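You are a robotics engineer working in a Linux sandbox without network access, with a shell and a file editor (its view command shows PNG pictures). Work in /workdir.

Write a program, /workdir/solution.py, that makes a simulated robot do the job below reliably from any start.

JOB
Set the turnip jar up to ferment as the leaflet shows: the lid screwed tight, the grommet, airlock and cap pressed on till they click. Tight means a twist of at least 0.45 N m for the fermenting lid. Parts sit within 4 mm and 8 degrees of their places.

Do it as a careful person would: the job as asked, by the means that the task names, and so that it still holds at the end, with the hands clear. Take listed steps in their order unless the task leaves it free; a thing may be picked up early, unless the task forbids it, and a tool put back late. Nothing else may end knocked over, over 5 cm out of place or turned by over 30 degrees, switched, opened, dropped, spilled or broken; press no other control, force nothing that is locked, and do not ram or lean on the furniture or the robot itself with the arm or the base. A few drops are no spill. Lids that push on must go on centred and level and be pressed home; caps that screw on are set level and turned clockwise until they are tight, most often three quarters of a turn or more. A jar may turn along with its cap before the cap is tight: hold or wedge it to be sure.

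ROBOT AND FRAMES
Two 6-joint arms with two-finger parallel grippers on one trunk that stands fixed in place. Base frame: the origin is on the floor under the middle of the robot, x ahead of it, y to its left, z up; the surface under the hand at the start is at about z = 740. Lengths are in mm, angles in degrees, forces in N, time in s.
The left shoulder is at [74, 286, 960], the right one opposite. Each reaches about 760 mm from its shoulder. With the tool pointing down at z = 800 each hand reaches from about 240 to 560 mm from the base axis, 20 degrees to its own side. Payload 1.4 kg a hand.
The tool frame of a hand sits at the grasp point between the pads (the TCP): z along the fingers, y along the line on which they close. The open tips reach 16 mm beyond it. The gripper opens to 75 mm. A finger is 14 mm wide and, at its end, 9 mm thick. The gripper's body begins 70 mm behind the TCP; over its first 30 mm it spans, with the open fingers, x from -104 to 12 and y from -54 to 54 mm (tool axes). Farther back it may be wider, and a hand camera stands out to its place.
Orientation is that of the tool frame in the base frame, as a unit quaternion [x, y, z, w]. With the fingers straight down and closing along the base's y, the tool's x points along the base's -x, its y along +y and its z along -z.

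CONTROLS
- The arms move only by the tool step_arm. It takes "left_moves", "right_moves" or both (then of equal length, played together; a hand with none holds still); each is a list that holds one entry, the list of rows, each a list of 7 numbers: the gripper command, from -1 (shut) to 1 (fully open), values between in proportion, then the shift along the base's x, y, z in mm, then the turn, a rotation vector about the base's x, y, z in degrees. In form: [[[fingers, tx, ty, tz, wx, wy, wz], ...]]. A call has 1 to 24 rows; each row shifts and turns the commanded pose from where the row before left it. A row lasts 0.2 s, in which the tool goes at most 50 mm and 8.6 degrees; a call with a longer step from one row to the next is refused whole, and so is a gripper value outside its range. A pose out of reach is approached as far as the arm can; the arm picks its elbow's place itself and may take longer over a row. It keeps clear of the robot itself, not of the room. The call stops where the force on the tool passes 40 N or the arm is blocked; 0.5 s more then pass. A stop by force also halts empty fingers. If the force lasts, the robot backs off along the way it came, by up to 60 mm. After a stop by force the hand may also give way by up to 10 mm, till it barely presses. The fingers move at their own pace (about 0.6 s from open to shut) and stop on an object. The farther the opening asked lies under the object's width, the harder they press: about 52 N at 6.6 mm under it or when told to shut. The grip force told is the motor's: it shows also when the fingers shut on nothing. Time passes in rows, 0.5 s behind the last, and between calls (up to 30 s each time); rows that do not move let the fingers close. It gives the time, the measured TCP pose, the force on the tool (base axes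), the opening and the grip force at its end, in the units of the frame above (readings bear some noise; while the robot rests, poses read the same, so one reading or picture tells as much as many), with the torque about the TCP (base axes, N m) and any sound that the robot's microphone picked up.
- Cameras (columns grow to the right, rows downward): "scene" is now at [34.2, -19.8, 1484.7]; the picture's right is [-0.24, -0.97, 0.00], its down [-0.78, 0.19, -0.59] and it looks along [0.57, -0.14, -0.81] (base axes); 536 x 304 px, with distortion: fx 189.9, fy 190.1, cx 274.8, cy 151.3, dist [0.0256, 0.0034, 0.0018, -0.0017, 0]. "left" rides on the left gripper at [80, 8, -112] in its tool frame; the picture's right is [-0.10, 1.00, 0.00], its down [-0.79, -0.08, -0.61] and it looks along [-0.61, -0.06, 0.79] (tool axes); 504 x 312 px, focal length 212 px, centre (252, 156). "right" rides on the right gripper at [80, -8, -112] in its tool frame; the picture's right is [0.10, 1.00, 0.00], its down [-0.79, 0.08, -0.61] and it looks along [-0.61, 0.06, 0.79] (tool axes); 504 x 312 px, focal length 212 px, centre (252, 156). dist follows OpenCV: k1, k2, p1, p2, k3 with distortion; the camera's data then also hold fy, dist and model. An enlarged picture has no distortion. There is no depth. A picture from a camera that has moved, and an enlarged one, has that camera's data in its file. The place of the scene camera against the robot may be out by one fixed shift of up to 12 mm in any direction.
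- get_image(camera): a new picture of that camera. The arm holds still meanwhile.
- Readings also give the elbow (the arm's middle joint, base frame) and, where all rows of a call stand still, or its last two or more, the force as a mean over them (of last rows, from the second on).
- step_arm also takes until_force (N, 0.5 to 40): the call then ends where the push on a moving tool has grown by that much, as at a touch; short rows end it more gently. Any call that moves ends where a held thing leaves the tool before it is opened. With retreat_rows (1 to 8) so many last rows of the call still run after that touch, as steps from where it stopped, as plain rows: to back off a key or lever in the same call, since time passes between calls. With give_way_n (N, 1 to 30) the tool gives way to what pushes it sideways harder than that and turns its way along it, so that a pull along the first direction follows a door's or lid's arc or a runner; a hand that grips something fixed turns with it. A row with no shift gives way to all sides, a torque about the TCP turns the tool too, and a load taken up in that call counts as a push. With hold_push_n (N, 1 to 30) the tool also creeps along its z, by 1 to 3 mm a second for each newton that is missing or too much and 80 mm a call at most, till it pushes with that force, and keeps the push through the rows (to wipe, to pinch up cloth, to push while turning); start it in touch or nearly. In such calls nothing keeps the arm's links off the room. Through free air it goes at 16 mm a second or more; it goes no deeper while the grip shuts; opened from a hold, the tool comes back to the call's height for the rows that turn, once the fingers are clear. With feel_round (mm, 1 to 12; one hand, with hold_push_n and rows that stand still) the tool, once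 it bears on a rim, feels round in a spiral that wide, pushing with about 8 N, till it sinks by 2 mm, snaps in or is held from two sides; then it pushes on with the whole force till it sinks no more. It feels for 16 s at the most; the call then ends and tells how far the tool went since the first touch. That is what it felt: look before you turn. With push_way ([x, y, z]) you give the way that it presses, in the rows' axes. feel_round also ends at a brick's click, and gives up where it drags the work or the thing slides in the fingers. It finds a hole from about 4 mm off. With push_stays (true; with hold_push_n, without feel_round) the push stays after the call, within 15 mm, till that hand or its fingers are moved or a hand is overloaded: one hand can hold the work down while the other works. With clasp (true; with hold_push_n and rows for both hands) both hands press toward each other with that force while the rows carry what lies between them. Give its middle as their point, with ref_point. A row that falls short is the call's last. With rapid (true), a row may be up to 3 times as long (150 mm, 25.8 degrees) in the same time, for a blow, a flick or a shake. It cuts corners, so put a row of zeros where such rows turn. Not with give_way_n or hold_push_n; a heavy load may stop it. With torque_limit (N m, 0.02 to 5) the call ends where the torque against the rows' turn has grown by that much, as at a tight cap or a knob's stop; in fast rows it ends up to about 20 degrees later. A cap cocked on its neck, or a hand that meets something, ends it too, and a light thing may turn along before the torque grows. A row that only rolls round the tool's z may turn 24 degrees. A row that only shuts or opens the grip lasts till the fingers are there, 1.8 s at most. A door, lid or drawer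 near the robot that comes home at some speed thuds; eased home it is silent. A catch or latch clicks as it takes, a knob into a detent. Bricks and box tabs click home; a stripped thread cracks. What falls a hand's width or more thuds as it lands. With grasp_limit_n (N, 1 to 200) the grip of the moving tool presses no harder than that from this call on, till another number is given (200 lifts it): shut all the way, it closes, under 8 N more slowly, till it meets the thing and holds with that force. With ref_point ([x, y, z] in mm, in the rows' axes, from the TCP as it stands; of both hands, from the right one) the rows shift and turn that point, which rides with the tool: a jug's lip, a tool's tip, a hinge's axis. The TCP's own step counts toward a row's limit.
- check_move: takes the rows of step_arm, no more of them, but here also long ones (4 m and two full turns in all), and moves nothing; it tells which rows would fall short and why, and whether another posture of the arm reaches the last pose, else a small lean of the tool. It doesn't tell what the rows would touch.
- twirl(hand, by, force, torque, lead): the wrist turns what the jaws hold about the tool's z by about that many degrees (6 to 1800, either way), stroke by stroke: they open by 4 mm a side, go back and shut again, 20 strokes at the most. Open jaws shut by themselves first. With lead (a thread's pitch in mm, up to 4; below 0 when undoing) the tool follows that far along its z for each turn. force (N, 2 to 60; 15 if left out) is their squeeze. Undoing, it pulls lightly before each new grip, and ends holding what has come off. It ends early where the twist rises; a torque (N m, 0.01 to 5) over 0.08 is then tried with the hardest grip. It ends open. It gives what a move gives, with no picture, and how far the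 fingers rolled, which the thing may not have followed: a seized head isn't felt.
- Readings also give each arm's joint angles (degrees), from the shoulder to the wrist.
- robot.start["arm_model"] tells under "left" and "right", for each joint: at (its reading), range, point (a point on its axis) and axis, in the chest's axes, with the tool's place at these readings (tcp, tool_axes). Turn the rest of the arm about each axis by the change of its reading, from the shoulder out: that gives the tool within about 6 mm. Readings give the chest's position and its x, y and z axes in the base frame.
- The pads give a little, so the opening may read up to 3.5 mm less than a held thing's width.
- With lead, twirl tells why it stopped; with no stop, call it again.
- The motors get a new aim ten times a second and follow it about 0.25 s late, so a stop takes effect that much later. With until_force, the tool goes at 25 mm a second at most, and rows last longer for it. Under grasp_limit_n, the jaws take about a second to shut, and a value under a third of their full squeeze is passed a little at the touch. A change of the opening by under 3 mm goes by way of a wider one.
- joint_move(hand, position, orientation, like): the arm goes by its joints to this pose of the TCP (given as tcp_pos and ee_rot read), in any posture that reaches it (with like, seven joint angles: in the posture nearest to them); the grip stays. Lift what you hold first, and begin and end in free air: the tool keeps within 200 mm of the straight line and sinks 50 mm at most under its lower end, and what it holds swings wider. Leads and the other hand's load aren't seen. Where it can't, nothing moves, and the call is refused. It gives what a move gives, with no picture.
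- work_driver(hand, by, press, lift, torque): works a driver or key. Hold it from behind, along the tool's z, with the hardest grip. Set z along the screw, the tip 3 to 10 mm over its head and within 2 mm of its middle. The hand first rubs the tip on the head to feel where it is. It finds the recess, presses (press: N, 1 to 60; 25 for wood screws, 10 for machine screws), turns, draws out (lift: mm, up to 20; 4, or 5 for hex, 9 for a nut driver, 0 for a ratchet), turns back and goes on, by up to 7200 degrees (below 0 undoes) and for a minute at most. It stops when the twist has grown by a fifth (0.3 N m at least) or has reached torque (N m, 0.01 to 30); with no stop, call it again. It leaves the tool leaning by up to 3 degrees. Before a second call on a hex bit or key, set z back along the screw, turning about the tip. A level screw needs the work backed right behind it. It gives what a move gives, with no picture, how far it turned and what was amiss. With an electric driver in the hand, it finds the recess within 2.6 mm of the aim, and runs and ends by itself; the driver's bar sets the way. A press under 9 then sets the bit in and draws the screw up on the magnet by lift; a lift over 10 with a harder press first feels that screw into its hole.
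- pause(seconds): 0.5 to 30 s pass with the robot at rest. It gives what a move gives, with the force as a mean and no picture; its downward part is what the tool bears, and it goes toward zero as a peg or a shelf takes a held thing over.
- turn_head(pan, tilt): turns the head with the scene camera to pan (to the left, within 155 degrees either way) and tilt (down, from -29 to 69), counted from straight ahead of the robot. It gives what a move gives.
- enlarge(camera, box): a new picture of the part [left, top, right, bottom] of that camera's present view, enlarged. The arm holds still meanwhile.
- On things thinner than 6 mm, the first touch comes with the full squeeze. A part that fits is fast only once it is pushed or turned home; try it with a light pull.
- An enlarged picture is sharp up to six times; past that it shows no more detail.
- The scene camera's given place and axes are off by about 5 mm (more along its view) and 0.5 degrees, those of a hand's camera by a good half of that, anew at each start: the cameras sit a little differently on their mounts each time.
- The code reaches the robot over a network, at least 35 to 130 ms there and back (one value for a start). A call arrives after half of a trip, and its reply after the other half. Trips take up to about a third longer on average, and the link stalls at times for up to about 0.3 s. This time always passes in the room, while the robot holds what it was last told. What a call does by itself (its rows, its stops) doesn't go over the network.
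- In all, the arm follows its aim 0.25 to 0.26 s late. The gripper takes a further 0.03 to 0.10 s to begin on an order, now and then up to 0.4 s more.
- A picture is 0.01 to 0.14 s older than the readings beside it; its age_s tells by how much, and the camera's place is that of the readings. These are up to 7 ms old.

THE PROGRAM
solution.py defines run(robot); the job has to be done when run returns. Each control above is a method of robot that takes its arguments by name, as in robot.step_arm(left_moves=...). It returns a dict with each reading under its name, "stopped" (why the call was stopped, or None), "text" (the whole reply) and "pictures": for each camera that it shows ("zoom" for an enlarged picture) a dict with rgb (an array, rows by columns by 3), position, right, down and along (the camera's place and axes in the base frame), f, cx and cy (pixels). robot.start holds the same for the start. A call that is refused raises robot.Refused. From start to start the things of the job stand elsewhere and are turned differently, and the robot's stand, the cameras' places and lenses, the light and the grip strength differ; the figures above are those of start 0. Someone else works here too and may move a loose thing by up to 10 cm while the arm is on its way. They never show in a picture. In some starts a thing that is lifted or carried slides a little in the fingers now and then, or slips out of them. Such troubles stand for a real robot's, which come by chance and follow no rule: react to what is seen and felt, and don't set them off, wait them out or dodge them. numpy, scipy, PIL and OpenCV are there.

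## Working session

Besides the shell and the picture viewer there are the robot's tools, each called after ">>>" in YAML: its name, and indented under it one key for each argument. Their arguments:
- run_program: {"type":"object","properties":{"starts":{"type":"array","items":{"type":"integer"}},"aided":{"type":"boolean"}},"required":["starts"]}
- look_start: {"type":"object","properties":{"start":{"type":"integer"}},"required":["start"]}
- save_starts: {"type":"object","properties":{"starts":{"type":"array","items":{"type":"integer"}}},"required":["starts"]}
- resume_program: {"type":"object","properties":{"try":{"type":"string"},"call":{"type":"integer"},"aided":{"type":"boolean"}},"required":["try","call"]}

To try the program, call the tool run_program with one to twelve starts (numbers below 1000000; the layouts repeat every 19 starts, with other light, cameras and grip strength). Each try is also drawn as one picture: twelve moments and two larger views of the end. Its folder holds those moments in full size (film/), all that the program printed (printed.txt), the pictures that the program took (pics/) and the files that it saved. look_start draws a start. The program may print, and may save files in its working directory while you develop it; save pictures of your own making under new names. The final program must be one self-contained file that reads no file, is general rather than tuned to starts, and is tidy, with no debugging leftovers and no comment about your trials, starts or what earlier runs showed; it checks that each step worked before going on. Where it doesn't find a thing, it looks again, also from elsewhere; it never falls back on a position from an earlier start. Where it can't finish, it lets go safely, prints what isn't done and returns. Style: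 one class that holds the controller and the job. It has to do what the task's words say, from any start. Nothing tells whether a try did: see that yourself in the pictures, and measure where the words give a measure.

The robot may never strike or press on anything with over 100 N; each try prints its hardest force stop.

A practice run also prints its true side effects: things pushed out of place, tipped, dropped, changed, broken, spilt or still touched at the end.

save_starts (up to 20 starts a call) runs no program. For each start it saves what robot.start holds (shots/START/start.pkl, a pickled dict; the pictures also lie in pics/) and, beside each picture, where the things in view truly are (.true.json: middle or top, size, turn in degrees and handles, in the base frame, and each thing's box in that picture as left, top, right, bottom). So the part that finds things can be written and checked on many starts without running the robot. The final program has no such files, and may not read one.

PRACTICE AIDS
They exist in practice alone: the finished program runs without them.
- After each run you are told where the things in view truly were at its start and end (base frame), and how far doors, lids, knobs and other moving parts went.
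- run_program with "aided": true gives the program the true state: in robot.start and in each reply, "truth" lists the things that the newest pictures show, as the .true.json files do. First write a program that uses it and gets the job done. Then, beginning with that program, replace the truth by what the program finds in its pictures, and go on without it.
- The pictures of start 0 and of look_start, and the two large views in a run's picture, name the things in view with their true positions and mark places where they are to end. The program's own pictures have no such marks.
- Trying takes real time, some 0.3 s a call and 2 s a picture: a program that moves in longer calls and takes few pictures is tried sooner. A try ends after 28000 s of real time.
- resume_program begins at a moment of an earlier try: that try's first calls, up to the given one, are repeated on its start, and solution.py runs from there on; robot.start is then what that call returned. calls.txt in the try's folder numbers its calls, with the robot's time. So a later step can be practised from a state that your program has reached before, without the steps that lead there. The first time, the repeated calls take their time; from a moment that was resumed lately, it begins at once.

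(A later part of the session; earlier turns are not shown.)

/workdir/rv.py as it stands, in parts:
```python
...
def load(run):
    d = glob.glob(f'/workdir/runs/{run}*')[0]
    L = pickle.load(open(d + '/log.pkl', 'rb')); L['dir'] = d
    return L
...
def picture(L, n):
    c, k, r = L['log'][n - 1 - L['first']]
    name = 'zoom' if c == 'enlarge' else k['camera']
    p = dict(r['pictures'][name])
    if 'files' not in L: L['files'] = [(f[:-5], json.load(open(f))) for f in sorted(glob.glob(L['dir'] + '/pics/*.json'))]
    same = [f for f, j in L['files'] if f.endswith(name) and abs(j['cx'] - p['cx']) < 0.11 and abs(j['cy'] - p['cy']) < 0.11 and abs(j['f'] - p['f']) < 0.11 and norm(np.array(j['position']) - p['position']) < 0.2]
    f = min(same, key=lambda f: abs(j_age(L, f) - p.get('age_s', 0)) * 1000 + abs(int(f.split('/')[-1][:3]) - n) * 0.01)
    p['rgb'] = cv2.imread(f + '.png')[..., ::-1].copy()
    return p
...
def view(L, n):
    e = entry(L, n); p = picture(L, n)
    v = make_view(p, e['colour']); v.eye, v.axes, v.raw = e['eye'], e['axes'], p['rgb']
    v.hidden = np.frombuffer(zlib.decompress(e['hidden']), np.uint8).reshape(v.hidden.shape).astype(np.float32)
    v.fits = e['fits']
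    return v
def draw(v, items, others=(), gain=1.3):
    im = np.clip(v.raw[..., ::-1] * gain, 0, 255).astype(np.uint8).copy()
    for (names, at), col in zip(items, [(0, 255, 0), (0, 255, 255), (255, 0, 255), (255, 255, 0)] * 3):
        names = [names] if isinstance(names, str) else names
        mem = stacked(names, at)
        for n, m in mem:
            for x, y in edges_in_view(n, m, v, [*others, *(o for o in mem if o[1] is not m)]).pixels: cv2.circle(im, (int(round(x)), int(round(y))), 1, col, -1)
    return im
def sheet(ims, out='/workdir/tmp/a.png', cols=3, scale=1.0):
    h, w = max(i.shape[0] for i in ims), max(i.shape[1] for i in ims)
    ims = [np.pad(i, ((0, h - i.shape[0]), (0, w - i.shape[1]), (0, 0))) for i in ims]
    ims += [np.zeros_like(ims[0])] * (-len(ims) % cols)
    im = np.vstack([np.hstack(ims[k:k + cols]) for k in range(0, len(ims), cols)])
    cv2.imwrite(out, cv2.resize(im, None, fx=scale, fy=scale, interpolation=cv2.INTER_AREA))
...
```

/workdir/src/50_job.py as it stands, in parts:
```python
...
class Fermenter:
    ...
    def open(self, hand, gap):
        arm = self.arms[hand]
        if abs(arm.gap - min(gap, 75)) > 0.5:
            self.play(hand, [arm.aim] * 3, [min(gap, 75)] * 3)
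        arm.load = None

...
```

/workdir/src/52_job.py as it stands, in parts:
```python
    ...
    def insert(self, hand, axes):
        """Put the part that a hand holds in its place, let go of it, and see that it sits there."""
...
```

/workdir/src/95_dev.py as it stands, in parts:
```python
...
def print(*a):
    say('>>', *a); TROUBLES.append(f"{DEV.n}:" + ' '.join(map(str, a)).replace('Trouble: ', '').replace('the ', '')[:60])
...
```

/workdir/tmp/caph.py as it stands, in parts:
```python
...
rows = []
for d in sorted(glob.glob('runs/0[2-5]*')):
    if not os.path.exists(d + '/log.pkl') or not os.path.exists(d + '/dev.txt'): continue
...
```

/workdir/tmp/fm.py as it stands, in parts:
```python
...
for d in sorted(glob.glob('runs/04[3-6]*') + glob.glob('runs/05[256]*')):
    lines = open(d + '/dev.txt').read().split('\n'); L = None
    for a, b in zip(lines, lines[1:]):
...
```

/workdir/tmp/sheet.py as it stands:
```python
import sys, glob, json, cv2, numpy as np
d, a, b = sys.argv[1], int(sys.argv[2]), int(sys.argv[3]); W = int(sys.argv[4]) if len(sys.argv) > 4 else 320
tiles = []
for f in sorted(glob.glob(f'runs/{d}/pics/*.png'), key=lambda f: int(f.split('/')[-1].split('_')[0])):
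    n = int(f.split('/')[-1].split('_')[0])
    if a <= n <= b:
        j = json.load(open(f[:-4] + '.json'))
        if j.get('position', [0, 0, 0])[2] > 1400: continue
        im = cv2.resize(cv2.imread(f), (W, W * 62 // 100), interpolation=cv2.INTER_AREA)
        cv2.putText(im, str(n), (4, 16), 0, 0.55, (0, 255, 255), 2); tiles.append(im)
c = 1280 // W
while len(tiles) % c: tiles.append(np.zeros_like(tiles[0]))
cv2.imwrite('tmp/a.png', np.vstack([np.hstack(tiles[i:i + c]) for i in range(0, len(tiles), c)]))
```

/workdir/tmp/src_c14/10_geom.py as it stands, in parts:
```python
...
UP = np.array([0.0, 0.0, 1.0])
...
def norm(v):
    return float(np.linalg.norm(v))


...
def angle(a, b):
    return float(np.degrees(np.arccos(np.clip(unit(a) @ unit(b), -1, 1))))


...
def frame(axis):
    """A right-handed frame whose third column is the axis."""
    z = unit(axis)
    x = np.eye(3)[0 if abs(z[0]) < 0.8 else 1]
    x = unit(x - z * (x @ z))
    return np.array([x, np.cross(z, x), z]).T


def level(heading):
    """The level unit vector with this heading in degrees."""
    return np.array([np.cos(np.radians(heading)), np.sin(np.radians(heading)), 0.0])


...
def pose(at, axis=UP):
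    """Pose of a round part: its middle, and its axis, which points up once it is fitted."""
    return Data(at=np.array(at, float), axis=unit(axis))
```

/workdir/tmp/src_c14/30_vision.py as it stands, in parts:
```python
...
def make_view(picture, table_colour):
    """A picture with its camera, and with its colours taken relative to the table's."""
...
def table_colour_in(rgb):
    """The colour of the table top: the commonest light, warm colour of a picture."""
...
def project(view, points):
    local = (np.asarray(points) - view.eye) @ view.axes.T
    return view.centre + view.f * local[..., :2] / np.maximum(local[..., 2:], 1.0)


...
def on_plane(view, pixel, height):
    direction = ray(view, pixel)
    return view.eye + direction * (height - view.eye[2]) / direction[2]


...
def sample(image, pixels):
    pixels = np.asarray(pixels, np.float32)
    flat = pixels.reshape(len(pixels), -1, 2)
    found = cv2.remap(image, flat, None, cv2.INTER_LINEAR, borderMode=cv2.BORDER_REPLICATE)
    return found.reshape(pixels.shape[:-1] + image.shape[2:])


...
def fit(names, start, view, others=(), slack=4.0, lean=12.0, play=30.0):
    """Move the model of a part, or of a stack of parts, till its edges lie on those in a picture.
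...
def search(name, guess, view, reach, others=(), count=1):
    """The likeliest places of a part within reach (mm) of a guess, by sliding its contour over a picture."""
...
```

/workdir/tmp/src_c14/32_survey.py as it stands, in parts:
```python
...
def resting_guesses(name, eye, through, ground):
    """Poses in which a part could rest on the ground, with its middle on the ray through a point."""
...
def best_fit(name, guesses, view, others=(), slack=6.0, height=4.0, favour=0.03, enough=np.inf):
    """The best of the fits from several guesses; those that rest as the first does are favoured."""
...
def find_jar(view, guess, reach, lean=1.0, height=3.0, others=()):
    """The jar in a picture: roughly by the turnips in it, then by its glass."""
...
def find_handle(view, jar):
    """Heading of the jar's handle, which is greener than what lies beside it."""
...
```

View /workdir/tmp/a.png

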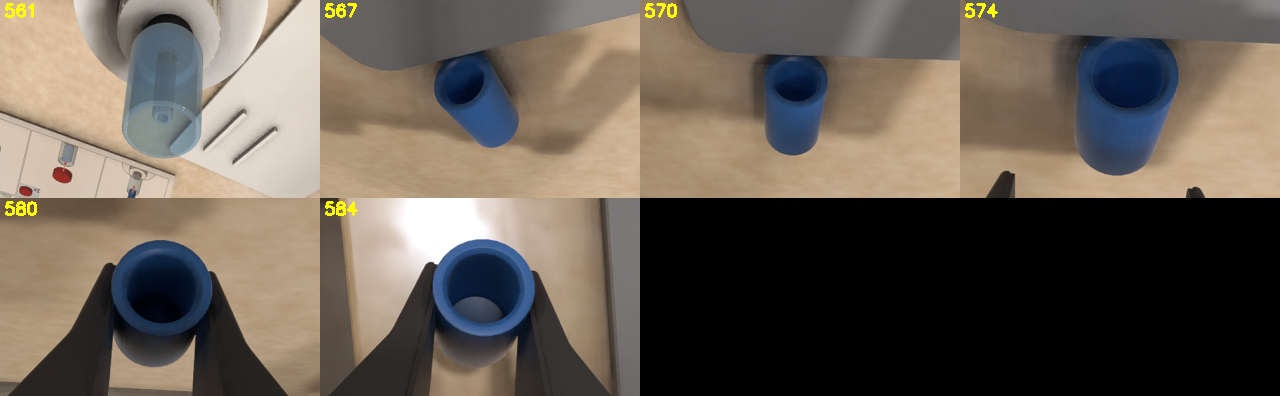

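```bash
cd /workdir && cat tmp/caph3.py | head -40; cat > tmp/be.py <<'E'
import sys, re; sys.path.insert(0, '/workdir')
from rv import *
def feats(part, v):
    end = part.axis * np.sign((v.eye - part.at) @ part.axis); middle = part.at + 17 * end
    a = angle(v.eye - middle, end)
    rings = np.array((2.5, 5.0, 7.0, 9.7))[:, None, None] * [level(h) for h in range(0, 360, 15)]
    rgb = sample(v.rgb, project(v, middle + rings @ frame(end).T))
    r = [np.percentile(rgb[:-1, :, c], 25) / np.median(rgb[-1, :, c]) for c in range(3)]
    g = np.log(rgb[..., 1] + 0.02)
    return end, [a, *r, np.median(g[-1] - g[-2]), np.percentile(g[-1] - g[-2], 75)]
rows = []
for d in sorted(glob.glob('runs/0[2-5]*')):
    try: lines = open(d + '/dev.txt').read().split('\n')
    except: continue
    L = None
    for l in lines:
        if ' inspect bell ' in l:
            n = int(l[1:l.index(']')])
            try:
                L = L or load(d[5:]); v = view(L, n); tr = L['log'][n - 1 - L['first']][2].get('truth')
                t = [x for x in tr if x['name'].endswith('bell')][0]
            except Exception as e: continue
            F = [x for x in v.fits if x[0] == 'bell'][-1][4]
            end, f = feats(F, v)
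            if f[0] < 72: rows.append((d[5:], n, t['tilt'], round(float(end[2]), 1), *f))
pickle.dump(rows, open('tmp/be.pkl', 'wb'))
np.set_printoptions(precision=2)
for r in sorted(rows, key=lambda r: r[6]): print(*r[:4], np.array(r[4:]))
from types import SimpleNamespace as Data
d = 'runs/058_start207/pics/'
for n, at, ax in ((567, (681, -396, 750), level(-6)), (570, (681, -396, 750), level(-6)), (574, (681, -396, 750), level(-6))):
    p = json.load(open(d + f'{n}_zoom.json')); p['rgb'] = cv2.imread(d + f'{n}_zoom.png')[..., ::-1].copy()
    for k in ('position', 'right', 'down', 'along'): p[k] = np.array(p[k])
    v = make_view(p, table_colour_in(p['rgb']))
    g = search('bell', pose(at, ax), v, 30.0)[0]
    s = best_fit('bell', [g] + resting_guesses('bell', v.eye, g.at, 740.), v, [], 5.0, 6.0, 0.09); s = fit('bell', s, v, [], 1.5, 10., 10.)
    print(n, s.score, s.at, s.axis, np.array(feats(s, v)[1]))
E
timeout 500 python tmp/be.py > tmp/be.txt 2>&1; wc -l tmp/be.txt; head -45 tmp/be.txt; tail -6 tmp/be.txt
```

```text
import pickle, numpy as np, cv2
o = pickle.load(open('tmp/caph.pkl', 'rb'))
a = np.radians(np.arange(0, 360, 10))
def ring(img, r): return cv2.remap(img, np.float32([(r * np.cos(a) + 22) * 1.5]), np.float32([(r * np.sin(a) + 22) * 1.5]), cv2.INTER_LINEAR)[0]
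def measure(e):
    red = np.ascontiguousarray(e['img'][..., 0])
    out = []
    for rr, ri, p in ((19.8, 17.3, 50), (19.8, 17.3, 70), (19.6, 16.5, 50), (19.6, 16.5, 70), (19.6, 15, 60)):
        out.append(np.percentile(1 - ring(red, ri) / ring(red, rr), p))
    return out
M = np.array([measure(e) for e in o]); T = np.array([e['T'] for e in o]); A = np.array([e['ang'] for e in o])
np.set_printoptions(precision=2, suppress=True, linewidth=200)
for k in range(M.shape[1]):
    print(k, 'closed max', np.sort(M[T < 45, k])[-6:], A[T < 45][np.argsort(M[T < 45, k])[-6:]].round(), 'open min', np.sort(M[T > 135, k])[:5])
print(np.percentile(A, [5, 25, 50, 75, 95]))
print([(e['d'], e['n'], e['T'], round(e['estT'])) for e in o if abs(e['T'] - e['estT']) > 60 and '053' not in e['d']])
130 tmp/be.txt
036_start55 454 90 0.0 [37.24  0.08  0.25  0.49  0.48  1.38]
036_start55 460 90 -0.0 [30.55  0.1   0.35  0.63  0.61  1.08]
036_start55 456 90 -0.0 [35.3   0.11  0.36  0.62  0.47  1.22]
045_start42 531 0 1.0 [71.91  0.44  0.49  0.67  0.43  0.69]
056_start99 589 0 1.0 [71.44  0.47  0.5   0.65  0.37  0.61]
043_start26 472 0 1.0 [71.56  0.52  0.61  0.72  0.32  0.48]
045_start51 440 0 1.0 [62.61  0.57  0.63  0.62  0.36  0.63]
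043_start32 634 0 1.0 [67.08  0.6   0.64  0.7   0.35  0.5 ]
056_start99 585 0 1.0 [68.85  0.53  0.65  0.79  0.28  0.42]
045_start65 693 0 1.0 [47.02  0.56  0.66  0.88  0.18  0.45]
043_start30 437 0 1.0 [66.16  0.54  0.67  0.78  0.31  0.58]
046_start60 446 0 1.0 [66.75  0.56  0.67  0.71  0.33  0.66]
042_start22 501 0 1.0 [67.06  0.56  0.67  0.73  0.32  0.65]
045_start42 527 0 1.0 [70.95  0.54  0.71  0.93  0.3   0.45]
042_start20 400 0 1.0 [71.79  0.59  0.71  0.83  0.21  0.37]
045_start51 436 0 1.0 [55.03  0.67  0.72  0.73  0.2   0.28]
042_start21 417 0 1.0 [39.09  0.56  0.73  0.95  0.18  0.25]
043_start30 433 0 1.0 [57.21  0.59  0.73  0.9   0.2   0.51]
042_start21 423 0 1.0 [63.4   0.62  0.75  0.78  0.18  0.65]
027_start6 435 0 1.0 [57.01  0.64  0.77  0.82  0.23  0.69]
042_start22 497 0 1.0 [60.02  0.63  0.77  0.83  0.18  0.56]
042_start21 419 0 1.0 [53.73  0.67  0.77  0.91  0.17  0.46]
043_start34 437 0 1.0 [48.48  0.73  0.77  0.75  0.09  0.51]
046_start60 442 0 1.0 [59.38  0.65  0.77  0.81  0.17  0.6 ]
052_start94 489 0 1.0 [62.37  0.65  0.78  0.82  0.23  0.51]
046_start57 458 0 1.0 [71.85  0.62  0.78  0.85  0.18  0.35]
031_start9 515 0 1.0 [56.79  0.6   0.78  0.94  0.2   0.35]
043_start34 433 0 1.0 [43.36  0.73  0.79  0.89  0.06  0.22]
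043_start37 448 0 1.0 [46.2   0.66  0.79  0.84  0.13  0.42]
045_start56 474 0 1.0 [58.57  0.63  0.79  0.87  0.23  0.51]
052_start84 706 0 1.0 [70.54  0.58  0.8   0.97  0.2   0.3 ]
043_start32 628 0 1.0 [39.21  0.73  0.8   0.93  0.09  0.17]
043_start31 448 0 1.0 [63.29  0.67  0.81  0.92  0.15  0.34]
043_start37 454 0 1.0 [58.7   0.65  0.81  0.88  0.21  0.56]
045_start56 468 0 1.0 [46.28  0.66  0.82  0.87  0.16  0.41]
036_start46 567 0 1.0 [71.65  0.61  0.82  1.01  0.2   0.25]
043_start29 454 0 1.0 [62.17  0.68  0.82  0.89  0.12  0.2 ]
031_start18 499 0 1.0 [62.3   0.75  0.82  0.87  0.13  0.44]
056_start103 583 0 1.0 [70.41  0.61  0.83  0.98  0.16  0.32]
055_start95 467 0 1.0 [71.37  0.66  0.83  0.82  0.14  0.31]
035_start4 696 0 1.0 [64.85  0.63  0.83  1.05  0.07  0.25]
042_start20 396 0 1.0 [65.19  0.65  0.83  0.95  0.14  0.35]
031_start9 511 0 1.0 [48.09  0.67  0.83  0.96  0.15  0.34]
043_start30 431 0 1.0 [37.02  0.63  0.84  1.05  0.07  0.13]
031_start14 518 90 -0.0 [55.14  0.86  0.85  0.93  0.12  0.18]
035_start4 673 90 0.0 [21.62  1.    1.08  1.11 -0.08  0.05]
056_start99 561 90 0.0 [18.91  0.98  1.09  1.12 -0.09  0.08]
043_start35 451 0 1.0 [56.35  0.98  1.11  1.14 -0.11  0.27]
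567 0.6915695039257612 [ 687.47 -399.34  757.84] [ 0.99 -0.12  0.02] [36.23  0.11  0.28  0.52  0.58  1.32]
570 0.8551168601673272 [ 690.5  -401.3   756.32] [-0.99  0.1  -0.04] [34.29  0.14  0.39  0.61  0.39  1.09]
574 0.7182511299921704 [ 689.85 -399.32  755.66] [ 0.99 -0.1   0.04] [28.85  0.14  0.39  0.66  0.51  0.93]
```

```bash
cd /workdir && ls runs/058_start204/pics | grep png | sed 's/_zoom.png//' | sed -n 30,130p | tr '\n' ' '; python tmp/sheet.py 058_start204 150 400 213
```

```text
056 057 058 059 060 061 064 069 075 078 082 083 093 097 098 100 105 112 116 119 120 132 136 137 139 144 150 153 157 158 166 168 169 173 174 176 181 187 190 193 194 208 211 212 214 219 224 226 230 231 241 242 243 244 245 246 247 248 252 255 256 267 271 286 301 315 329 342 357 367 370 371 372 373 374 375 376 377 387 397 398 399 400 401 402 403 404 414 425 426 427 428 429 430 431 432 436 446 447 453 454 
```

View /workdir/tmp/a.png

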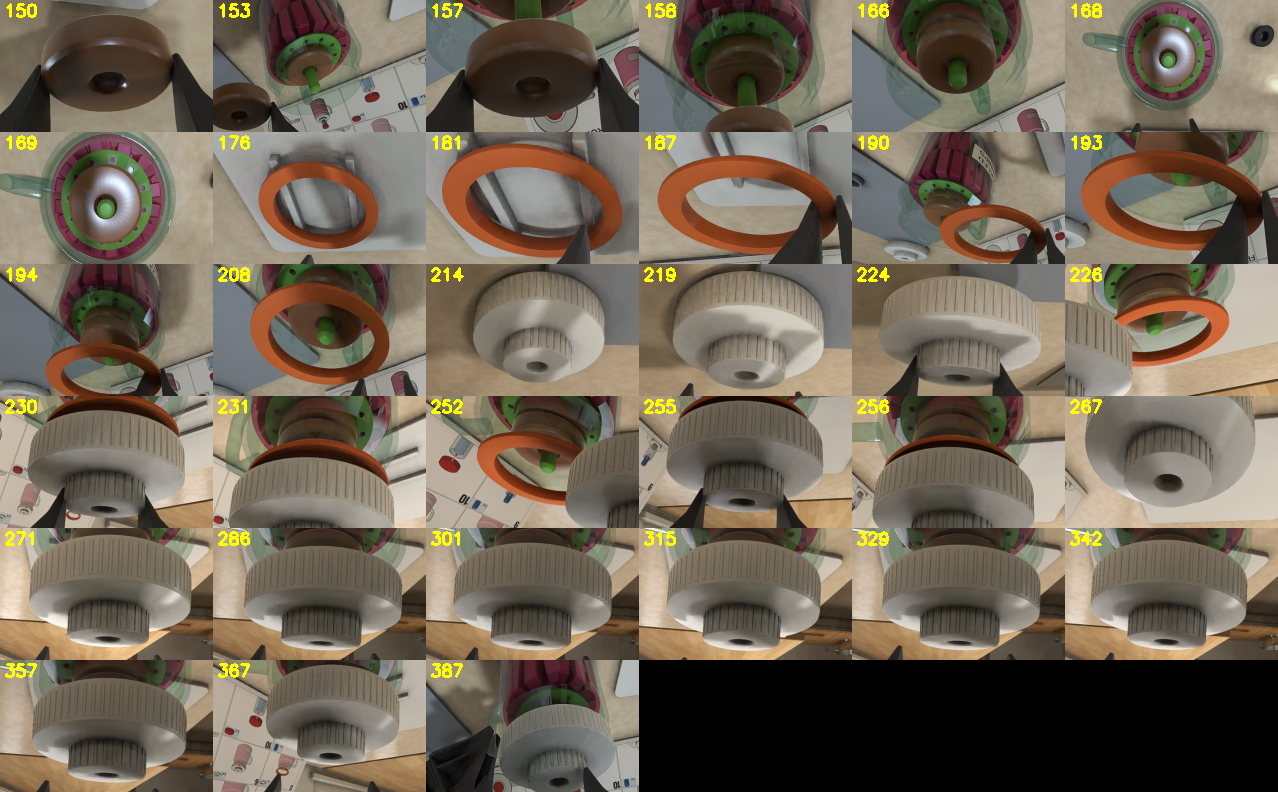

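```bash
cd /workdir && python - <<'E'
import cv2, numpy as np, glob
fs = sorted(glob.glob('runs/058_start204/pics/*.json')); import json
sel = []
for n in (367, 370, 373, 387, 397, 400, 414, 425, 428, 436, 446, 447, 453, 454, 455, 456):
    f = glob.glob(f'runs/058_start204/pics/{n}_*.png')
    if f:
        im = cv2.resize(cv2.imread(f[0]), (320, 190)); cv2.putText(im, str(n), (4, 16), 0, 0.55, (0, 255, 255), 2); sel.append(im)
while len(sel) % 4: sel.append(np.zeros_like(sel[0]))
cv2.imwrite('tmp/a.png', np.vstack([np.hstack(sel[i:i + 4]) for i in range(0, len(sel), 4)]))
E
cat > tmp/be2.py <<'E'
import sys; sys.path.insert(0, '/workdir')
from rv import *
exec(open('tmp/be.py').read().split('rows = []')[0].split('from rv import *')[1])
np.set_printoptions(precision=2)
d = 'runs/058_start207/pics/'
for n in (602, 606, 726, 730, 702):
    p = json.load(open(d + f'{n}_zoom.json')); p['rgb'] = cv2.imread(d + f'{n}_zoom.png')[..., ::-1].copy()
    for k in ('position', 'right', 'down', 'along'): p[k] = np.array(p[k])
    v = make_view(p, table_colour_in(p['rgb']))
    at = on_plane(v, np.array([252., 156.]), 755.)
    best = None
    for ax in (UP, level(0), level(60), level(120)):
        g = search('bell', pose(at, ax), v, 25.0)[0]
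        s = best_fit('bell', [g], v, [], 5.0, 6.0, 0.09); s = fit('bell', s, v, [], 1.5, 10., 10.)
        if best is None or s.evidence > best.evidence: best = s
    print(n, round(best.score, 2), best.at, best.axis, np.array(feats(best, v)[1]))
E
python tmp/be2.py; python - <<'E'
import pickle, numpy as np
r = np.array([x[4:] for x in pickle.load(open('/workdir/tmp/be.pkl','rb'))]); r = r[(r[:,0]<58) & (r[:,1]>0.2)]
print(len(r), np.sort(r[:,1:4],0)[:5])
E
```

```text
602 0.93 [ 364.14 -302.59  757.58] [-0.04  0.01  1.  ] [39.16  0.81  0.62  0.51  0.46  0.61]
606 0.94 [ 362.02 -304.59  756.61] [-0.03  0.01  1.  ] [52.5   0.65  0.58  0.55  0.52  0.86]
726 0.86 [362.31 179.14 748.79] [ 0.62  0.78 -0.1 ] [79.4   0.37  0.55  0.77  0.28  0.46]
730 0.88 [364.6  180.79 747.91] [ 0.61  0.78 -0.09] [74.68  0.45  0.67  0.98  0.16  0.38]
702 0.72 [364.51 185.17 744.22] [0.63 0.77 0.07] [89.8   1.03  1.02  1.   -0.01 -0.  ]
86 [[0.56113845 0.66059947 0.73036742]
 [0.56130373 0.71914989 0.74917436]
 [0.58559453 0.72802871 0.82113713]
 [0.60381073 0.73486596 0.84222621]
 [0.62647885 0.76772457 0.87163889]]
```

View /workdir/tmp/a.png

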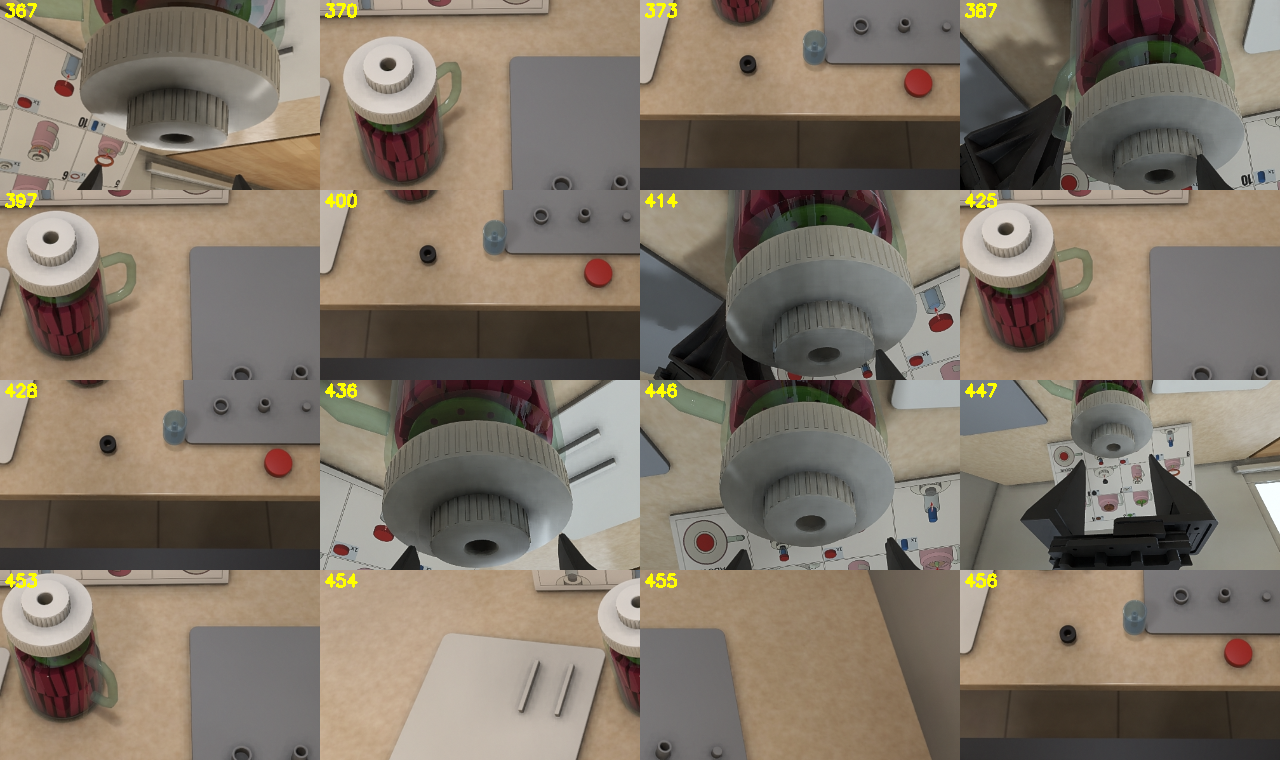

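```bash
cd /workdir && cat > tmp/o1.py <<'E'
import sys; sys.path.insert(0, '/workdir')
from rv import *
def pic(d, n, colour=None):
    f = glob.glob(f'runs/{d}/pics/{n:03d}_*.json')[0]
    p = json.load(open(f)); p['rgb'] = cv2.imread(f[:-5] + '.png')[..., ::-1].copy()
    for k in ('position', 'right', 'down', 'along'): p[k] = np.array(p[k])
    v = make_view(p, table_colour_in(p['rgb']) if colour is None else colour); v.raw = p['rgb']
    return v
E
cat > tmp/o2.py <<'E'
exec(open('tmp/o1.py').read())
d = '058_start204'
print(sorted(f.split('/')[-1] for f in glob.glob(f'runs/{d}/pics/*.png') if 'zoom' not in f))
col = {}
for c in ('scene', 'left', 'right'):
    f = sorted(glob.glob(f'runs/{d}/pics/*_{c}.png')); f = [x for x in f if not x.split('/')[-1].startswith('000')][0]
    col[c] = table_colour_in(cv2.imread(f)[..., ::-1]); print(c, f, col[c])
for n in (5, 56, 173, 211, 241, 370, 397, 425, 453):
    try: v = pic(d, n, col['scene'])
    except IndexError: continue
    s = find_jar(v, pose((480, 100, 815)), 60.0, height=12.0); print(n, round(s.score, 2), on_plane(v, project(v, s.at), 815.), find_handle(v, s))
ims = []
for n in (387, 414, 436, 446):
    v = pic(d, n, col['left']); c = on_plane(v, np.array([252., 156.]), 895.)
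    g = search('lid', pose(c), v, 40.0)[0]; s = fit('lid', g, v, [], 7.0, 3.0, (20, 20, 8)); s2 = fit('lid', s, v, [], 2.0, 3.0, (4, 4, 4))
    print(n, c, s.at, round(s.score, 2), round(s.seen, 2), s2.at, round(s2.score, 2), angle(s2.axis, UP)); ims.append(draw(v, [('lid', s2)]))
sheet(ims, cols=2)
E
python tmp/o2.py; sed -n 12,34p src/20_shapes.py; sed -n 60,232p src/30_vision.py
```

```text
['000_left.png', '000_right.png', '000_scene.png', '005_scene.png', '016_left.png', '021_left.png', '035_right.png', '041_right.png']
scene runs/058_start204/pics/005_scene.png [152.7 136.8 117.9]
left runs/058_start204/pics/016_left.png [188.2 177.3 155.5]
right runs/058_start204/pics/035_right.png [193.8 170.  138.8]
5 0.28 [477.2  82.9 815. ] (348.0, 0.010082471184432507)
56 0.0 [558.5 169.7 815. ] (5.0, 0.0012523663463070989)
173 0.85 [483.3  85.5 815. ] (345.0, 0.04109041020274162)
211 0.63 [484.7  85.6 815. ] (11.0, 0.07102623581886292)
241 0.65 [484.8  85.8 815. ] (12.0, 0.042160216718912125)
370 0.65 [478.4  97.1 815. ] (308.0, 0.0780656561255455)
397 0.63 [501.  117.5 815. ] (289.0, 0.07789260894060135)
425 0.61 [512.8 123.8 815. ] (285.0, 0.07657451927661896)
453 0.57 [526.8 126.  815. ] (234.0, 0.07220523804426193)
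387 [434.  108.5 895. ] [445.1 108.2 900.9] 0.36 0.94 [445.  108.2 900.8] 0.37 0.023328866804535532
414 [465.2 132.4 895. ] [482.6 139.8 921.1] 0.34 0.79 [482.1 139.  922.3] 0.35 4.514905102260867
436 [473.9  98.1 895. ] [486.6 104.7 906.3] 0.33 1.0 [488.1 106.7 905.3] 0.35 2.2774372159974545
446 [489.3 121.5 895. ] [510.4 122.9 896.1] 0.81 1.0 [510.4 122.9 896.1] 0.81 1.2906165140761243
    section[:, 1] -= height / 2
    return Data(section=section, creases=creases, gloss=gloss, tint=tint, clear=tint is not None, height=height,
                radius=section[:, 0].max())


SHAPES = {
    'jar': shape([(0, 0), (48, 0), (52, 4), (52, 118.5), (44, 130), (44, 150), (0, 150)], tint=(0, -1, -0.6)),
    'turnips': shape([(0, 0), (44.5, 0), (44.5, 94), (0, 94)]),
    'follower': shape([(0, 0), (36.2, 0), (37.5, 1.4), (37.5, 2.2), (6, 3.4), (6, 44.8), (3.9, 47.8), (0, 47.8)]),
    'weight': shape([(8.5, 0), (25.2, 0), (27, 1.7), (27, 11.6), (25.2, 13.8), (8.5, 13.8), (7, 12.4), (7, 1.4)],
                    (3, 4, 5, 6)),
    'gasket': shape([(35.2, 0), (38.2, 0), (38.4, 7), (45, 7), (45, 9.7), (35.2, 9.7)], (4, 5)),
    'lid': shape([(47.3, 0), (50, 0), (50, 19.8), (26, 19.8), (26, 35.8), (9, 35.8), (9, 17), (47.3, 17)],
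                 (0, 1, 2, 3, 4, 5)),
    'grommet': shape([(5.1, 0), (6.4, 0), (8.3, 2.4), (8.3, 10.5), (13, 10.5), (13, 21.3), (6.4, 21.3), (5.3, 20.2)],
                     (0, 4, 5, 6, 7)),
    'cup': shape([(0, 0), (4.4, 0), (4.8, 1.5), (4.8, 19), (16.6, 19), (17.8, 20.6), (17.8, 68), (0, 68)], (6,),
                 tint=(0, -1, -0.4)),
    'bell': shape([(9.5, 0), (10.5, 0), (10.5, 33.1), (9.6, 34), (0, 34), (0, 32), (9.5, 32)], (0, 1, 2)),
    'cap': shape([(19, 0), (21, 0), (21, 12.9), (20.1, 14), (0, 14), (0, 12), (19, 12)], (0, 1, 2)),
}

# Height of each part's middle over the jar's foot, once it is in its place.

def in_sight(view, pixels, border=3):
    inside = ((pixels > border) & (pixels < view.size - 1 - border)).all(-1)
    return inside & (sample(view.hidden, pixels) < 0.3)


def alike(view, name):
    if name not in view.alike:
        view.alike[name] = likeness(name, view.tone).astype(np.float32)
    return view.alike[name]


def edges_in_view(name, at, view, others=(), count=130):
    """The contour of a part in a picture, without what the fingers and other parts hide."""
    body = SHAPES[name]
    edges = contour(name, at, view.eye, (2 * np.pi * body.radius + 2 * body.height) / count)
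    edges.pixels = project(view, edges.points)
    edges.normal = unit(project(view, edges.points + 0.1 * edges.out) - edges.pixels)
    edges.total = len(edges.pixels)
    keep = in_sight(view, edges.pixels) if edges.total else np.zeros(0, bool)
    depth = np.linalg.norm(edges.points - view.eye, axis=1)
    for other, other_at in others:
        if not SHAPES[other].clear:
            for side in (-0.8, 0.8):
                keep &= hits(other, other_at, view.eye, edges.points + side * edges.out) > depth - 1.5
    for key in ('points', 'out', 'silhouette', 'corner', 'pixels', 'normal'):
        setattr(edges, key, getattr(edges, key)[keep])
    return edges


def strips(image, pixels, normal, steps):
    """The picture along short lines across a contour."""
    line = pixels[:, None] + steps[:, None] * normal[:, None]
    beside = 1.3 * normal[:, None, ::-1] * [1, -1]
    return sum(sample(image, line + k * beside) for k in (-1, 0, 1)) / 3


def best_peaks(slope, strength, steps, reach, count):
    """Of each line, the places of the strongest nearby peaks of the slope, and their strengths."""
    peak = (slope >= np.roll(slope, 1, 1)) & (slope > np.roll(slope, -1, 1)) & (abs(steps) <= steps[-1] - 4)
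    best = np.argsort(-(peak * strength * np.exp(-0.5 * (steps / reach) ** 2)), 1)[:, :count].clip(1, len(steps) - 2)
    before, top, after = (np.take_along_axis(slope, best + k, 1) for k in (-1, 0, 1))
    offset = steps[best] + np.clip(0.5 * (after - before) / (2 * top - before - after + 1e-9), -0.5, 0.5)
    return offset, np.take_along_axis(peak * strength, best, 1)


def find_edges(name, view, edges, reach):
    """For each contour point, the offsets in pixels to the likeliest edges across it, and how clear they are.

    From near by, a glossy part mirrors the room so much that an edge counts even without the part's colour.
    """
    half = int(2.2 * reach) + 5
    steps = np.arange(-half, half + 1.0)
    across = lambda image: strips(image, edges.pixels, edges.normal, steps)
    if SHAPES[name].clear:
        slope = -np.gradient(across(view.tone) @ np.float32(SHAPES[name].tint), axis=1)
        slope = np.where(edges.silhouette[:, None], np.maximum(slope, 0), abs(slope))
        strength = slope / (slope + 0.008) * np.clip(0.07 / (slope + 1e-6), 0, 1) ** 2
    else:
        rgb, like = across(view.rgb), across(alike(view, name))
        change = np.gradient(rgb, axis=1)
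        grey = change.mean(2)
        slope = np.sqrt(grey ** 2 + 3 * ((change - grey[..., None]) ** 2).sum(2))
        relative = slope / (rgb.mean(2) + 0.15)
        inner, outer = np.roll(like, 3, 1), np.roll(like, -3, 1)
        plain = 0.75 if name == 'lid' else 0.3
        rim = plain * inner + (1 - plain) * np.maximum(inner - outer, 0)
        coloured = np.where(edges.silhouette[:, None], rim, np.maximum(inner, outer))
        gloss = SHAPES[name].gloss * ramp(pixel_size(view, edges.points[0]), 0.8, 0.5)
        strength = relative ** 1.5 / (relative ** 1.5 + 0.012 ** 1.5) * (gloss + (1 - gloss) * coloured)
    strength = strength * in_sight(view, edges.pixels[:, None] + steps[:, None] * edges.normal[:, None], 1)
    return best_peaks(slope, strength, steps, 2 * reach, 6)


def stacked(names, at):
    """Names and poses of parts that sit in their places on one another, from the pose of the first."""
    return [(name, pose(at.at + (SEATS[name] - SEATS[names[0]]) * at.axis, at.axis)) for name in names]


def edge_lines(names, at, view, others, tilts, reach):
    """The contour points of a stack of parts: how each moves with its pose, and the edges that lie across each."""
    members, found, total = stacked(names, at), [], 0
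    for name, member in members:
        edges = edges_in_view(name, member, view, [*others, *(m for m in members if m[1] is not member)])
        total += edges.total
        if len(edges.pixels) >= 8:
            shifts = [np.tile(e, (len(edges.pixels), 1)) for e in np.eye(3)]
            shifts += [np.cross(t, edges.points - at.at) for t in tilts]
            rows = [((project(view, edges.points + 0.01 * s) - edges.pixels) * edges.normal).sum(1) for s in shifts]
            found.append((100 * np.stack(rows, 1), *find_edges(name, view, edges, reach)))
    if not found:
        return None
    rows, offsets, strengths = (np.vstack(each) for each in zip(*found))
    return Data(rows=rows, offsets=offsets, strengths=strengths, seen=len(rows) / total)


SCATTER = np.random.default_rng(0).normal(size=(48, 5)) * np.linspace(0, 0.8, 48)[:, None]


def best_step(lines, prior, off, reach, sharp):
    """The change of pose that brings the most contour points onto edges, sought from many starts at once."""
    rows = lines.rows
    scatter = SCATTER if reach > 2 * sharp else SCATTER[:1]
    steps = scatter @ np.linalg.cholesky(np.linalg.inv(prior + rows.T @ rows / len(rows) / reach ** 2)).T
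    for width in (*np.geomspace(max(0.4 * reach, sharp), sharp, 6), sharp):
        miss = lines.offsets - (steps @ rows.T)[..., None]
        near = lines.strengths * np.exp(-0.5 * (miss / width) ** 2)
        nearest = near.argmax(2)[..., None]
        miss, near = (np.take_along_axis(each, nearest, 2)[..., 0] for each in (miss, near))
        weight = near ** 1.5 / max(width, 1.5) ** 2
        normal = prior + (rows.T * weight[:, None]) @ rows
        steps = steps + np.linalg.solve(normal, ((weight * miss) @ rows - (steps + off) @ prior)[..., None])[..., 0]
    k = np.argmax(near.sum(1) - ((steps + off) @ prior * (steps + off)).sum(1))
    strength = np.take_along_axis(lines.strengths, nearest[k], 1)[:, 0]
    return steps[k], np.linalg.inv(normal[k]), near[k] / np.maximum(strength, 0.45)


def fit(names, start, view, others=(), slack=4.0, lean=12.0, play=30.0):
    """Move the model of a part, or of a stack of parts, till its edges lie on those in a picture.

    The start may be off by slack (mm) in the picture. The axis is held to the start's within about
    lean degrees, and the middle within play (mm; one number, one for each axis, or a covariance).
    """
    names = [names] if isinstance(names, str) else names
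    at, size = pose(start.at, start.axis), pixel_size(view, start.at)
    prior = np.eye(5) / np.radians(lean) ** 2
    prior[:3, :3] = np.linalg.inv(play if np.ndim(play) == 2 else np.eye(3) * np.square(play))
    tilts, sharp = frame(start.axis)[:, :2].T, max(1.0, 0.25 / size)
    for share in (1, 0.5, 0.2, 0):
        reach = np.clip(share * slack / size, 1.3 * sharp, 36)
        lines = edge_lines(names, at, view, others, tilts, reach)
        if lines is None:
            return Data(at=at.at, axis=at.axis, score=0.0, seen=0.0, evidence=-1.0, spread=np.linalg.inv(prior))
        off = np.append(at.at - start.at, tilts @ np.radians(swing(start.axis, at.axis)))
        step, spread, marks = best_step(lines, prior, off, reach, max(sharp, 0.08 * reach))
        at = pose(at.at + step[:3], turn(np.degrees(step[3:] @ tilts)) @ at.axis)
    return Data(at=at.at, axis=at.axis, score=float(marks.mean()), seen=lines.seen,
                evidence=float((marks - 0.45).sum()) / 130, spread=spread)


def search(name, guess, view, reach, others=(), count=1):
    """The likeliest places of a part within reach (mm) of a guess, by sliding its contour over a picture."""
    edges = contour(name, guess, view.eye, (2 * np.pi * SHAPES[name].radius + 2 * SHAPES[name].height) / 70)
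    pixels = project(view, edges.points)
    normal = unit(project(view, edges.points + 0.1 * edges.out) - pixels)
    size = pixel_size(view, guess.at)
    scale = min(1.0, 44 * size / max(2 * SHAPES[name].radius, SHAPES[name].height) * (1.6 if name == 'lid' else 1))
    shrink = lambda image: cv2.resize(image, None, fx=scale, fy=scale, interpolation=cv2.INTER_AREA)
    slopes = lambda image: [cv2.Sobel(image, cv2.CV_32F, *d) / 8 for d in ((1, 0), (0, 1))]
    like, free = shrink(alike(view, name)), 1 - shrink(view.hidden)
    (lx, ly), (gx, gy) = slopes(cv2.GaussianBlur(like, (0, 0), 1.2)), slopes(shrink(view.tone[..., 0]))
    far = int(min(reach / size * scale, max(like.shape))) + 1
    total, maps = np.zeros((2 * far + 1, 2 * far + 1), np.float32), {}
    for pixel, direction, silhouette in zip((pixels + 0.5) * scale - 0.5, normal, edges.silhouette):
        key = (int(round(heading_of(direction) / 22.5)) % 16, bool(silhouette))
        if key not in maps:
            nx, ny, _ = level(22.5 * key[0])
            grey = np.maximum(abs(gx * nx + gy * ny) - 0.7 * abs(gx * ny - gy * nx), 0)
            grey = cv2.GaussianBlur(np.float32(grey / (grey + 0.03)), (0, 0), 1.0) * cv2.dilate(like, np.ones((5, 5)))
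            rim = np.clip(-4 * (lx * nx + ly * ny), -0.5, 1) * key[1] * (0.3 if name == 'lid' else 1)
            maps[key] = np.float32((grey + rim) * free + 0.15 * (1 - free))
        shift = np.float32([[1, 0, far - pixel[0]], [0, 1, far - pixel[1]]])
        total += cv2.warpAffine(maps[key], shift, total.shape, flags=cv2.INTER_NEAREST)
    found = []
    for _ in range(count):
        _, best, _, (x, y) = cv2.minMaxLoc(total)
        pixel = project(view, guess.at) + (np.array([x, y]) - far) / scale
        place = pose(view.eye + ray(view, pixel) * size * view.f, guess.axis)
        place.score = best / len(pixels)
        found.append(place)
        cv2.circle(total, (x, y), 10, -1e3, -1)
    return found
```

View /workdir/tmp/a.png

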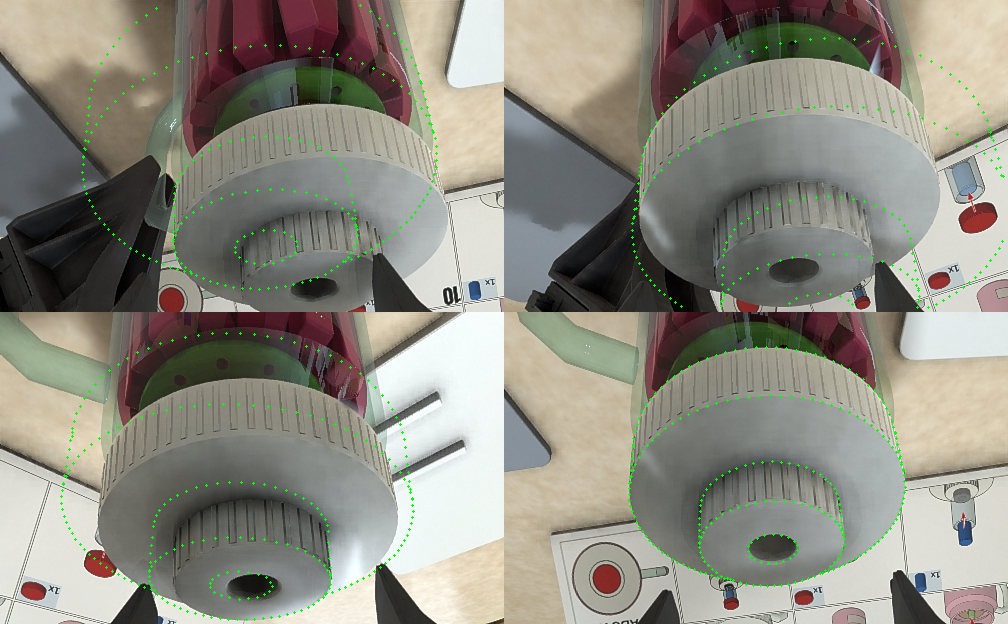

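```bash
cd /workdir && cat > tmp/hh.py <<'E'
import sys, glob, pickle, re, numpy as np
np.set_printoptions(precision=0, suppress=True)
for d in sorted(glob.glob('runs/04[2-6]*') + glob.glob('runs/05[256]*')):
    P = pickle.load(open(d + '/log.pkl', 'rb')); L = P['log']
    def st(n):
        f = j = y = None
        for c, k, r in L[:n - P['first']][::-1]:
            for x in r.get('truth') or []:
                if x['name'].endswith('follower') and f is None: f = np.array(x['centre'][:2])
                if x['name'].endswith(' jar') and j is None: y = x['yaw']; a = np.radians(y); j = np.array(x['centre'][:2]) + 21.5 * np.array([np.cos(a), np.sin(a)])
            if f is not None and j is not None: return j, y, f - j
    lines = open(d + '/dev.txt').read().split('\n'); hold = None
    for i, l in enumerate(lines):
        if ' hold {' in l: hold = eval(l[l.index('{'):]); n0 = int(l[1:l.index(']')])
        if 'handle gap' in l:
            n1 = int(l[1:l.index(']')]); n2 = next(int(x[1:x.index(']')]) for x in lines[i + 1:] if 'refit lid' in x or '>>' in x); n3 = next((int(x[1:x.index(']')]) for x in lines[i + 1:] if '--- step' in x), n2)
            a, b, c = st(n0), st(n2), st(n3 + 2)
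            w = lambda x: (x + 180) % 360 - 180
            print(d[5:].ljust(13), hold['hand'][0], 'as%4d t%d' % (hold['aslant'], hold['tilt']), 'gap', l.split()[3], 'grip: move %4.1f turn %3d fol %.1f' % (np.linalg.norm(b[0] - a[0]), w(b[1] - a[1]), np.linalg.norm(b[2] - a[2])), '| stroke: move %4.1f turn %3d fol %.1f' % (np.linalg.norm(c[0] - b[0]), w(c[1] - b[1]), np.linalg.norm(c[2] - b[2])))
E
python tmp/hh.py 2>&1 | sort -k3,4
```

```text
042_start22   r as   0 t60 gap 11.9 grip: move  0.8 turn   1 fol 0.4 | stroke: move  0.8 turn  -2 fol 0.7
043_start26   l as   0 t60 gap 12.1 grip: move  1.0 turn   0 fol 0.0 | stroke: move  0.0 turn   0 fol 0.0
046_start60   r as   0 t60 gap 12.0 grip: move  1.0 turn   1 fol 1.0 | stroke: move  0.8 turn  -3 fol 1.1
052_start84   l as   0 t60 gap 12.2 grip: move  0.0 turn   0 fol 0.0 | stroke: move  2.2 turn  -4 fol 0.7
056_start103  l as   0 t60 gap 11.9 grip: move  1.0 turn   0 fol 1.0 | stroke: move  1.5 turn  -2 fol 1.4
042_start21   l as  10 t60 gap 11.7 grip: move  0.0 turn   0 fol 0.0 | stroke: move  0.4 turn  -1 fol 0.6
043_start34   l as  10 t60 gap 12.2 grip: move  1.9 turn  -1 fol 1.0 | stroke: move  0.0 turn   0 fol 0.0
045_start42   r as  10 t60 gap 12.0 grip: move  0.4 turn   1 fol 1.3 | stroke: move  0.9 turn  -1 fol 0.4
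045_start51   l as  10 t60 gap 11.8 grip: move  0.6 turn  -1 fol 0.4 | stroke: move  1.7 turn  -2 fol 0.8
046_start63   l as  10 t60 gap 11.9 grip: move  1.5 turn  -4 fol 0.5 | stroke: move  0.4 turn  -1 fol 0.6
056_start104  l as  10 t60 gap 12.2 grip: move  0.4 turn  -1 fol 0.4 | stroke: move  0.0 turn   0 fol 0.0
056_start99   r as  10 t60 gap 12.3 grip: move  3.4 turn   3 fol 1.1 | stroke: move  0.0 turn   0 fol 1.0
043_start31   l as  30 t60 gap 13.2 grip: move  7.6 turn   5 fol 1.7 | stroke: move  2.0 turn  -4 fol 1.8
042_start20   r as -10 t60 gap 11.9 grip: move  1.0 turn   0 fol 0.0 | stroke: move  0.8 turn  -2 fol 1.3
042_start24   r as -10 t60 gap 12.1 grip: move  1.5 turn   2 fol 1.1 | stroke: move  9.4 turn -10 fol 0.9
043_start29   r as -10 t60 gap 12.1 grip: move  0.4 turn   1 fol 1.2 | stroke: move  2.2 turn  -3 fol 1.3
043_start30   r as -10 t60 gap 11.8 grip: move  1.1 turn   1 fol 1.1 | stroke: move  2.9 turn  -5 fol 0.4
043_start32   r as -10 t60 gap 12.1 grip: move  0.0 turn   0 fol 0.0 | stroke: move  2.4 turn  -3 fol 1.4
043_start35   l as -10 t60 gap 12.0 grip: move  1.1 turn  -1 fol 1.1 | stroke: move  1.1 turn  -3 fol 1.0
043_start37   r as -10 t60 gap 12.1 grip: move  0.0 turn   0 fol 0.0 | stroke: move  1.9 turn  -2 fol 0.8
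045_start56   r as -10 t60 gap 11.8 grip: move  0.4 turn  -1 fol 0.4 | stroke: move  2.1 turn  -3 fol 1.2
045_start65   l as -10 t40 gap 12.3 grip: move  4.8 turn -10 fol 1.8 | stroke: move  0.4 turn  -1 fol 0.9
046_start57   r as -10 t60 gap 12.5 grip: move  0.0 turn   0 fol 1.4 | stroke: move  1.9 turn  -4 fol 0.8
046_start62   r as -10 t60 gap 11.7 grip: move  1.6 turn   1 fol 0.6 | stroke: move  6.2 turn  -6 fol 0.4
052_start76   r as -10 t60 gap 12.1 grip: move  1.1 turn   1 fol 0.4 | stroke: move  4.3 turn  -5 fol 0.8
052_start94   r as -10 t60 gap 12.4 grip: move  0.0 turn   0 fol 1.0 | stroke: move  2.1 turn  -3 fol 1.2
055_start95   r as -10 t60 gap 12.2 grip: move  3.7 turn  -2 fol 0.8 | stroke: move  0.9 turn  -2 fol 0.7
045_start65   l as -20 t60 gap 12.1 grip: move  9.7 turn  -8 fol 1.6 | stroke: move  0.8 turn  -2 fol 0.7
045_start65   l as -20 t70 gap 11.8 grip: move  9.1 turn  -8 fol 1.9 | stroke: move  0.4 turn  -1 fol 0.4
045_start65   l as -30 t60 gap 12.6 grip: move  8.0 turn  -8 fol 1.7 | stroke: move  1.7 turn  -3 fol 1.0
045_start65   l as -30 t70 gap 12.1 grip: move 19.5 turn -22 fol 0.6 | stroke: move  0.0 turn   0 fol 0.0
056_start109  r as -30 t60 gap 12.5 grip: move  8.9 turn  -5 fol 2.7 | stroke: move 14.5 turn -15 fol 0.6
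```

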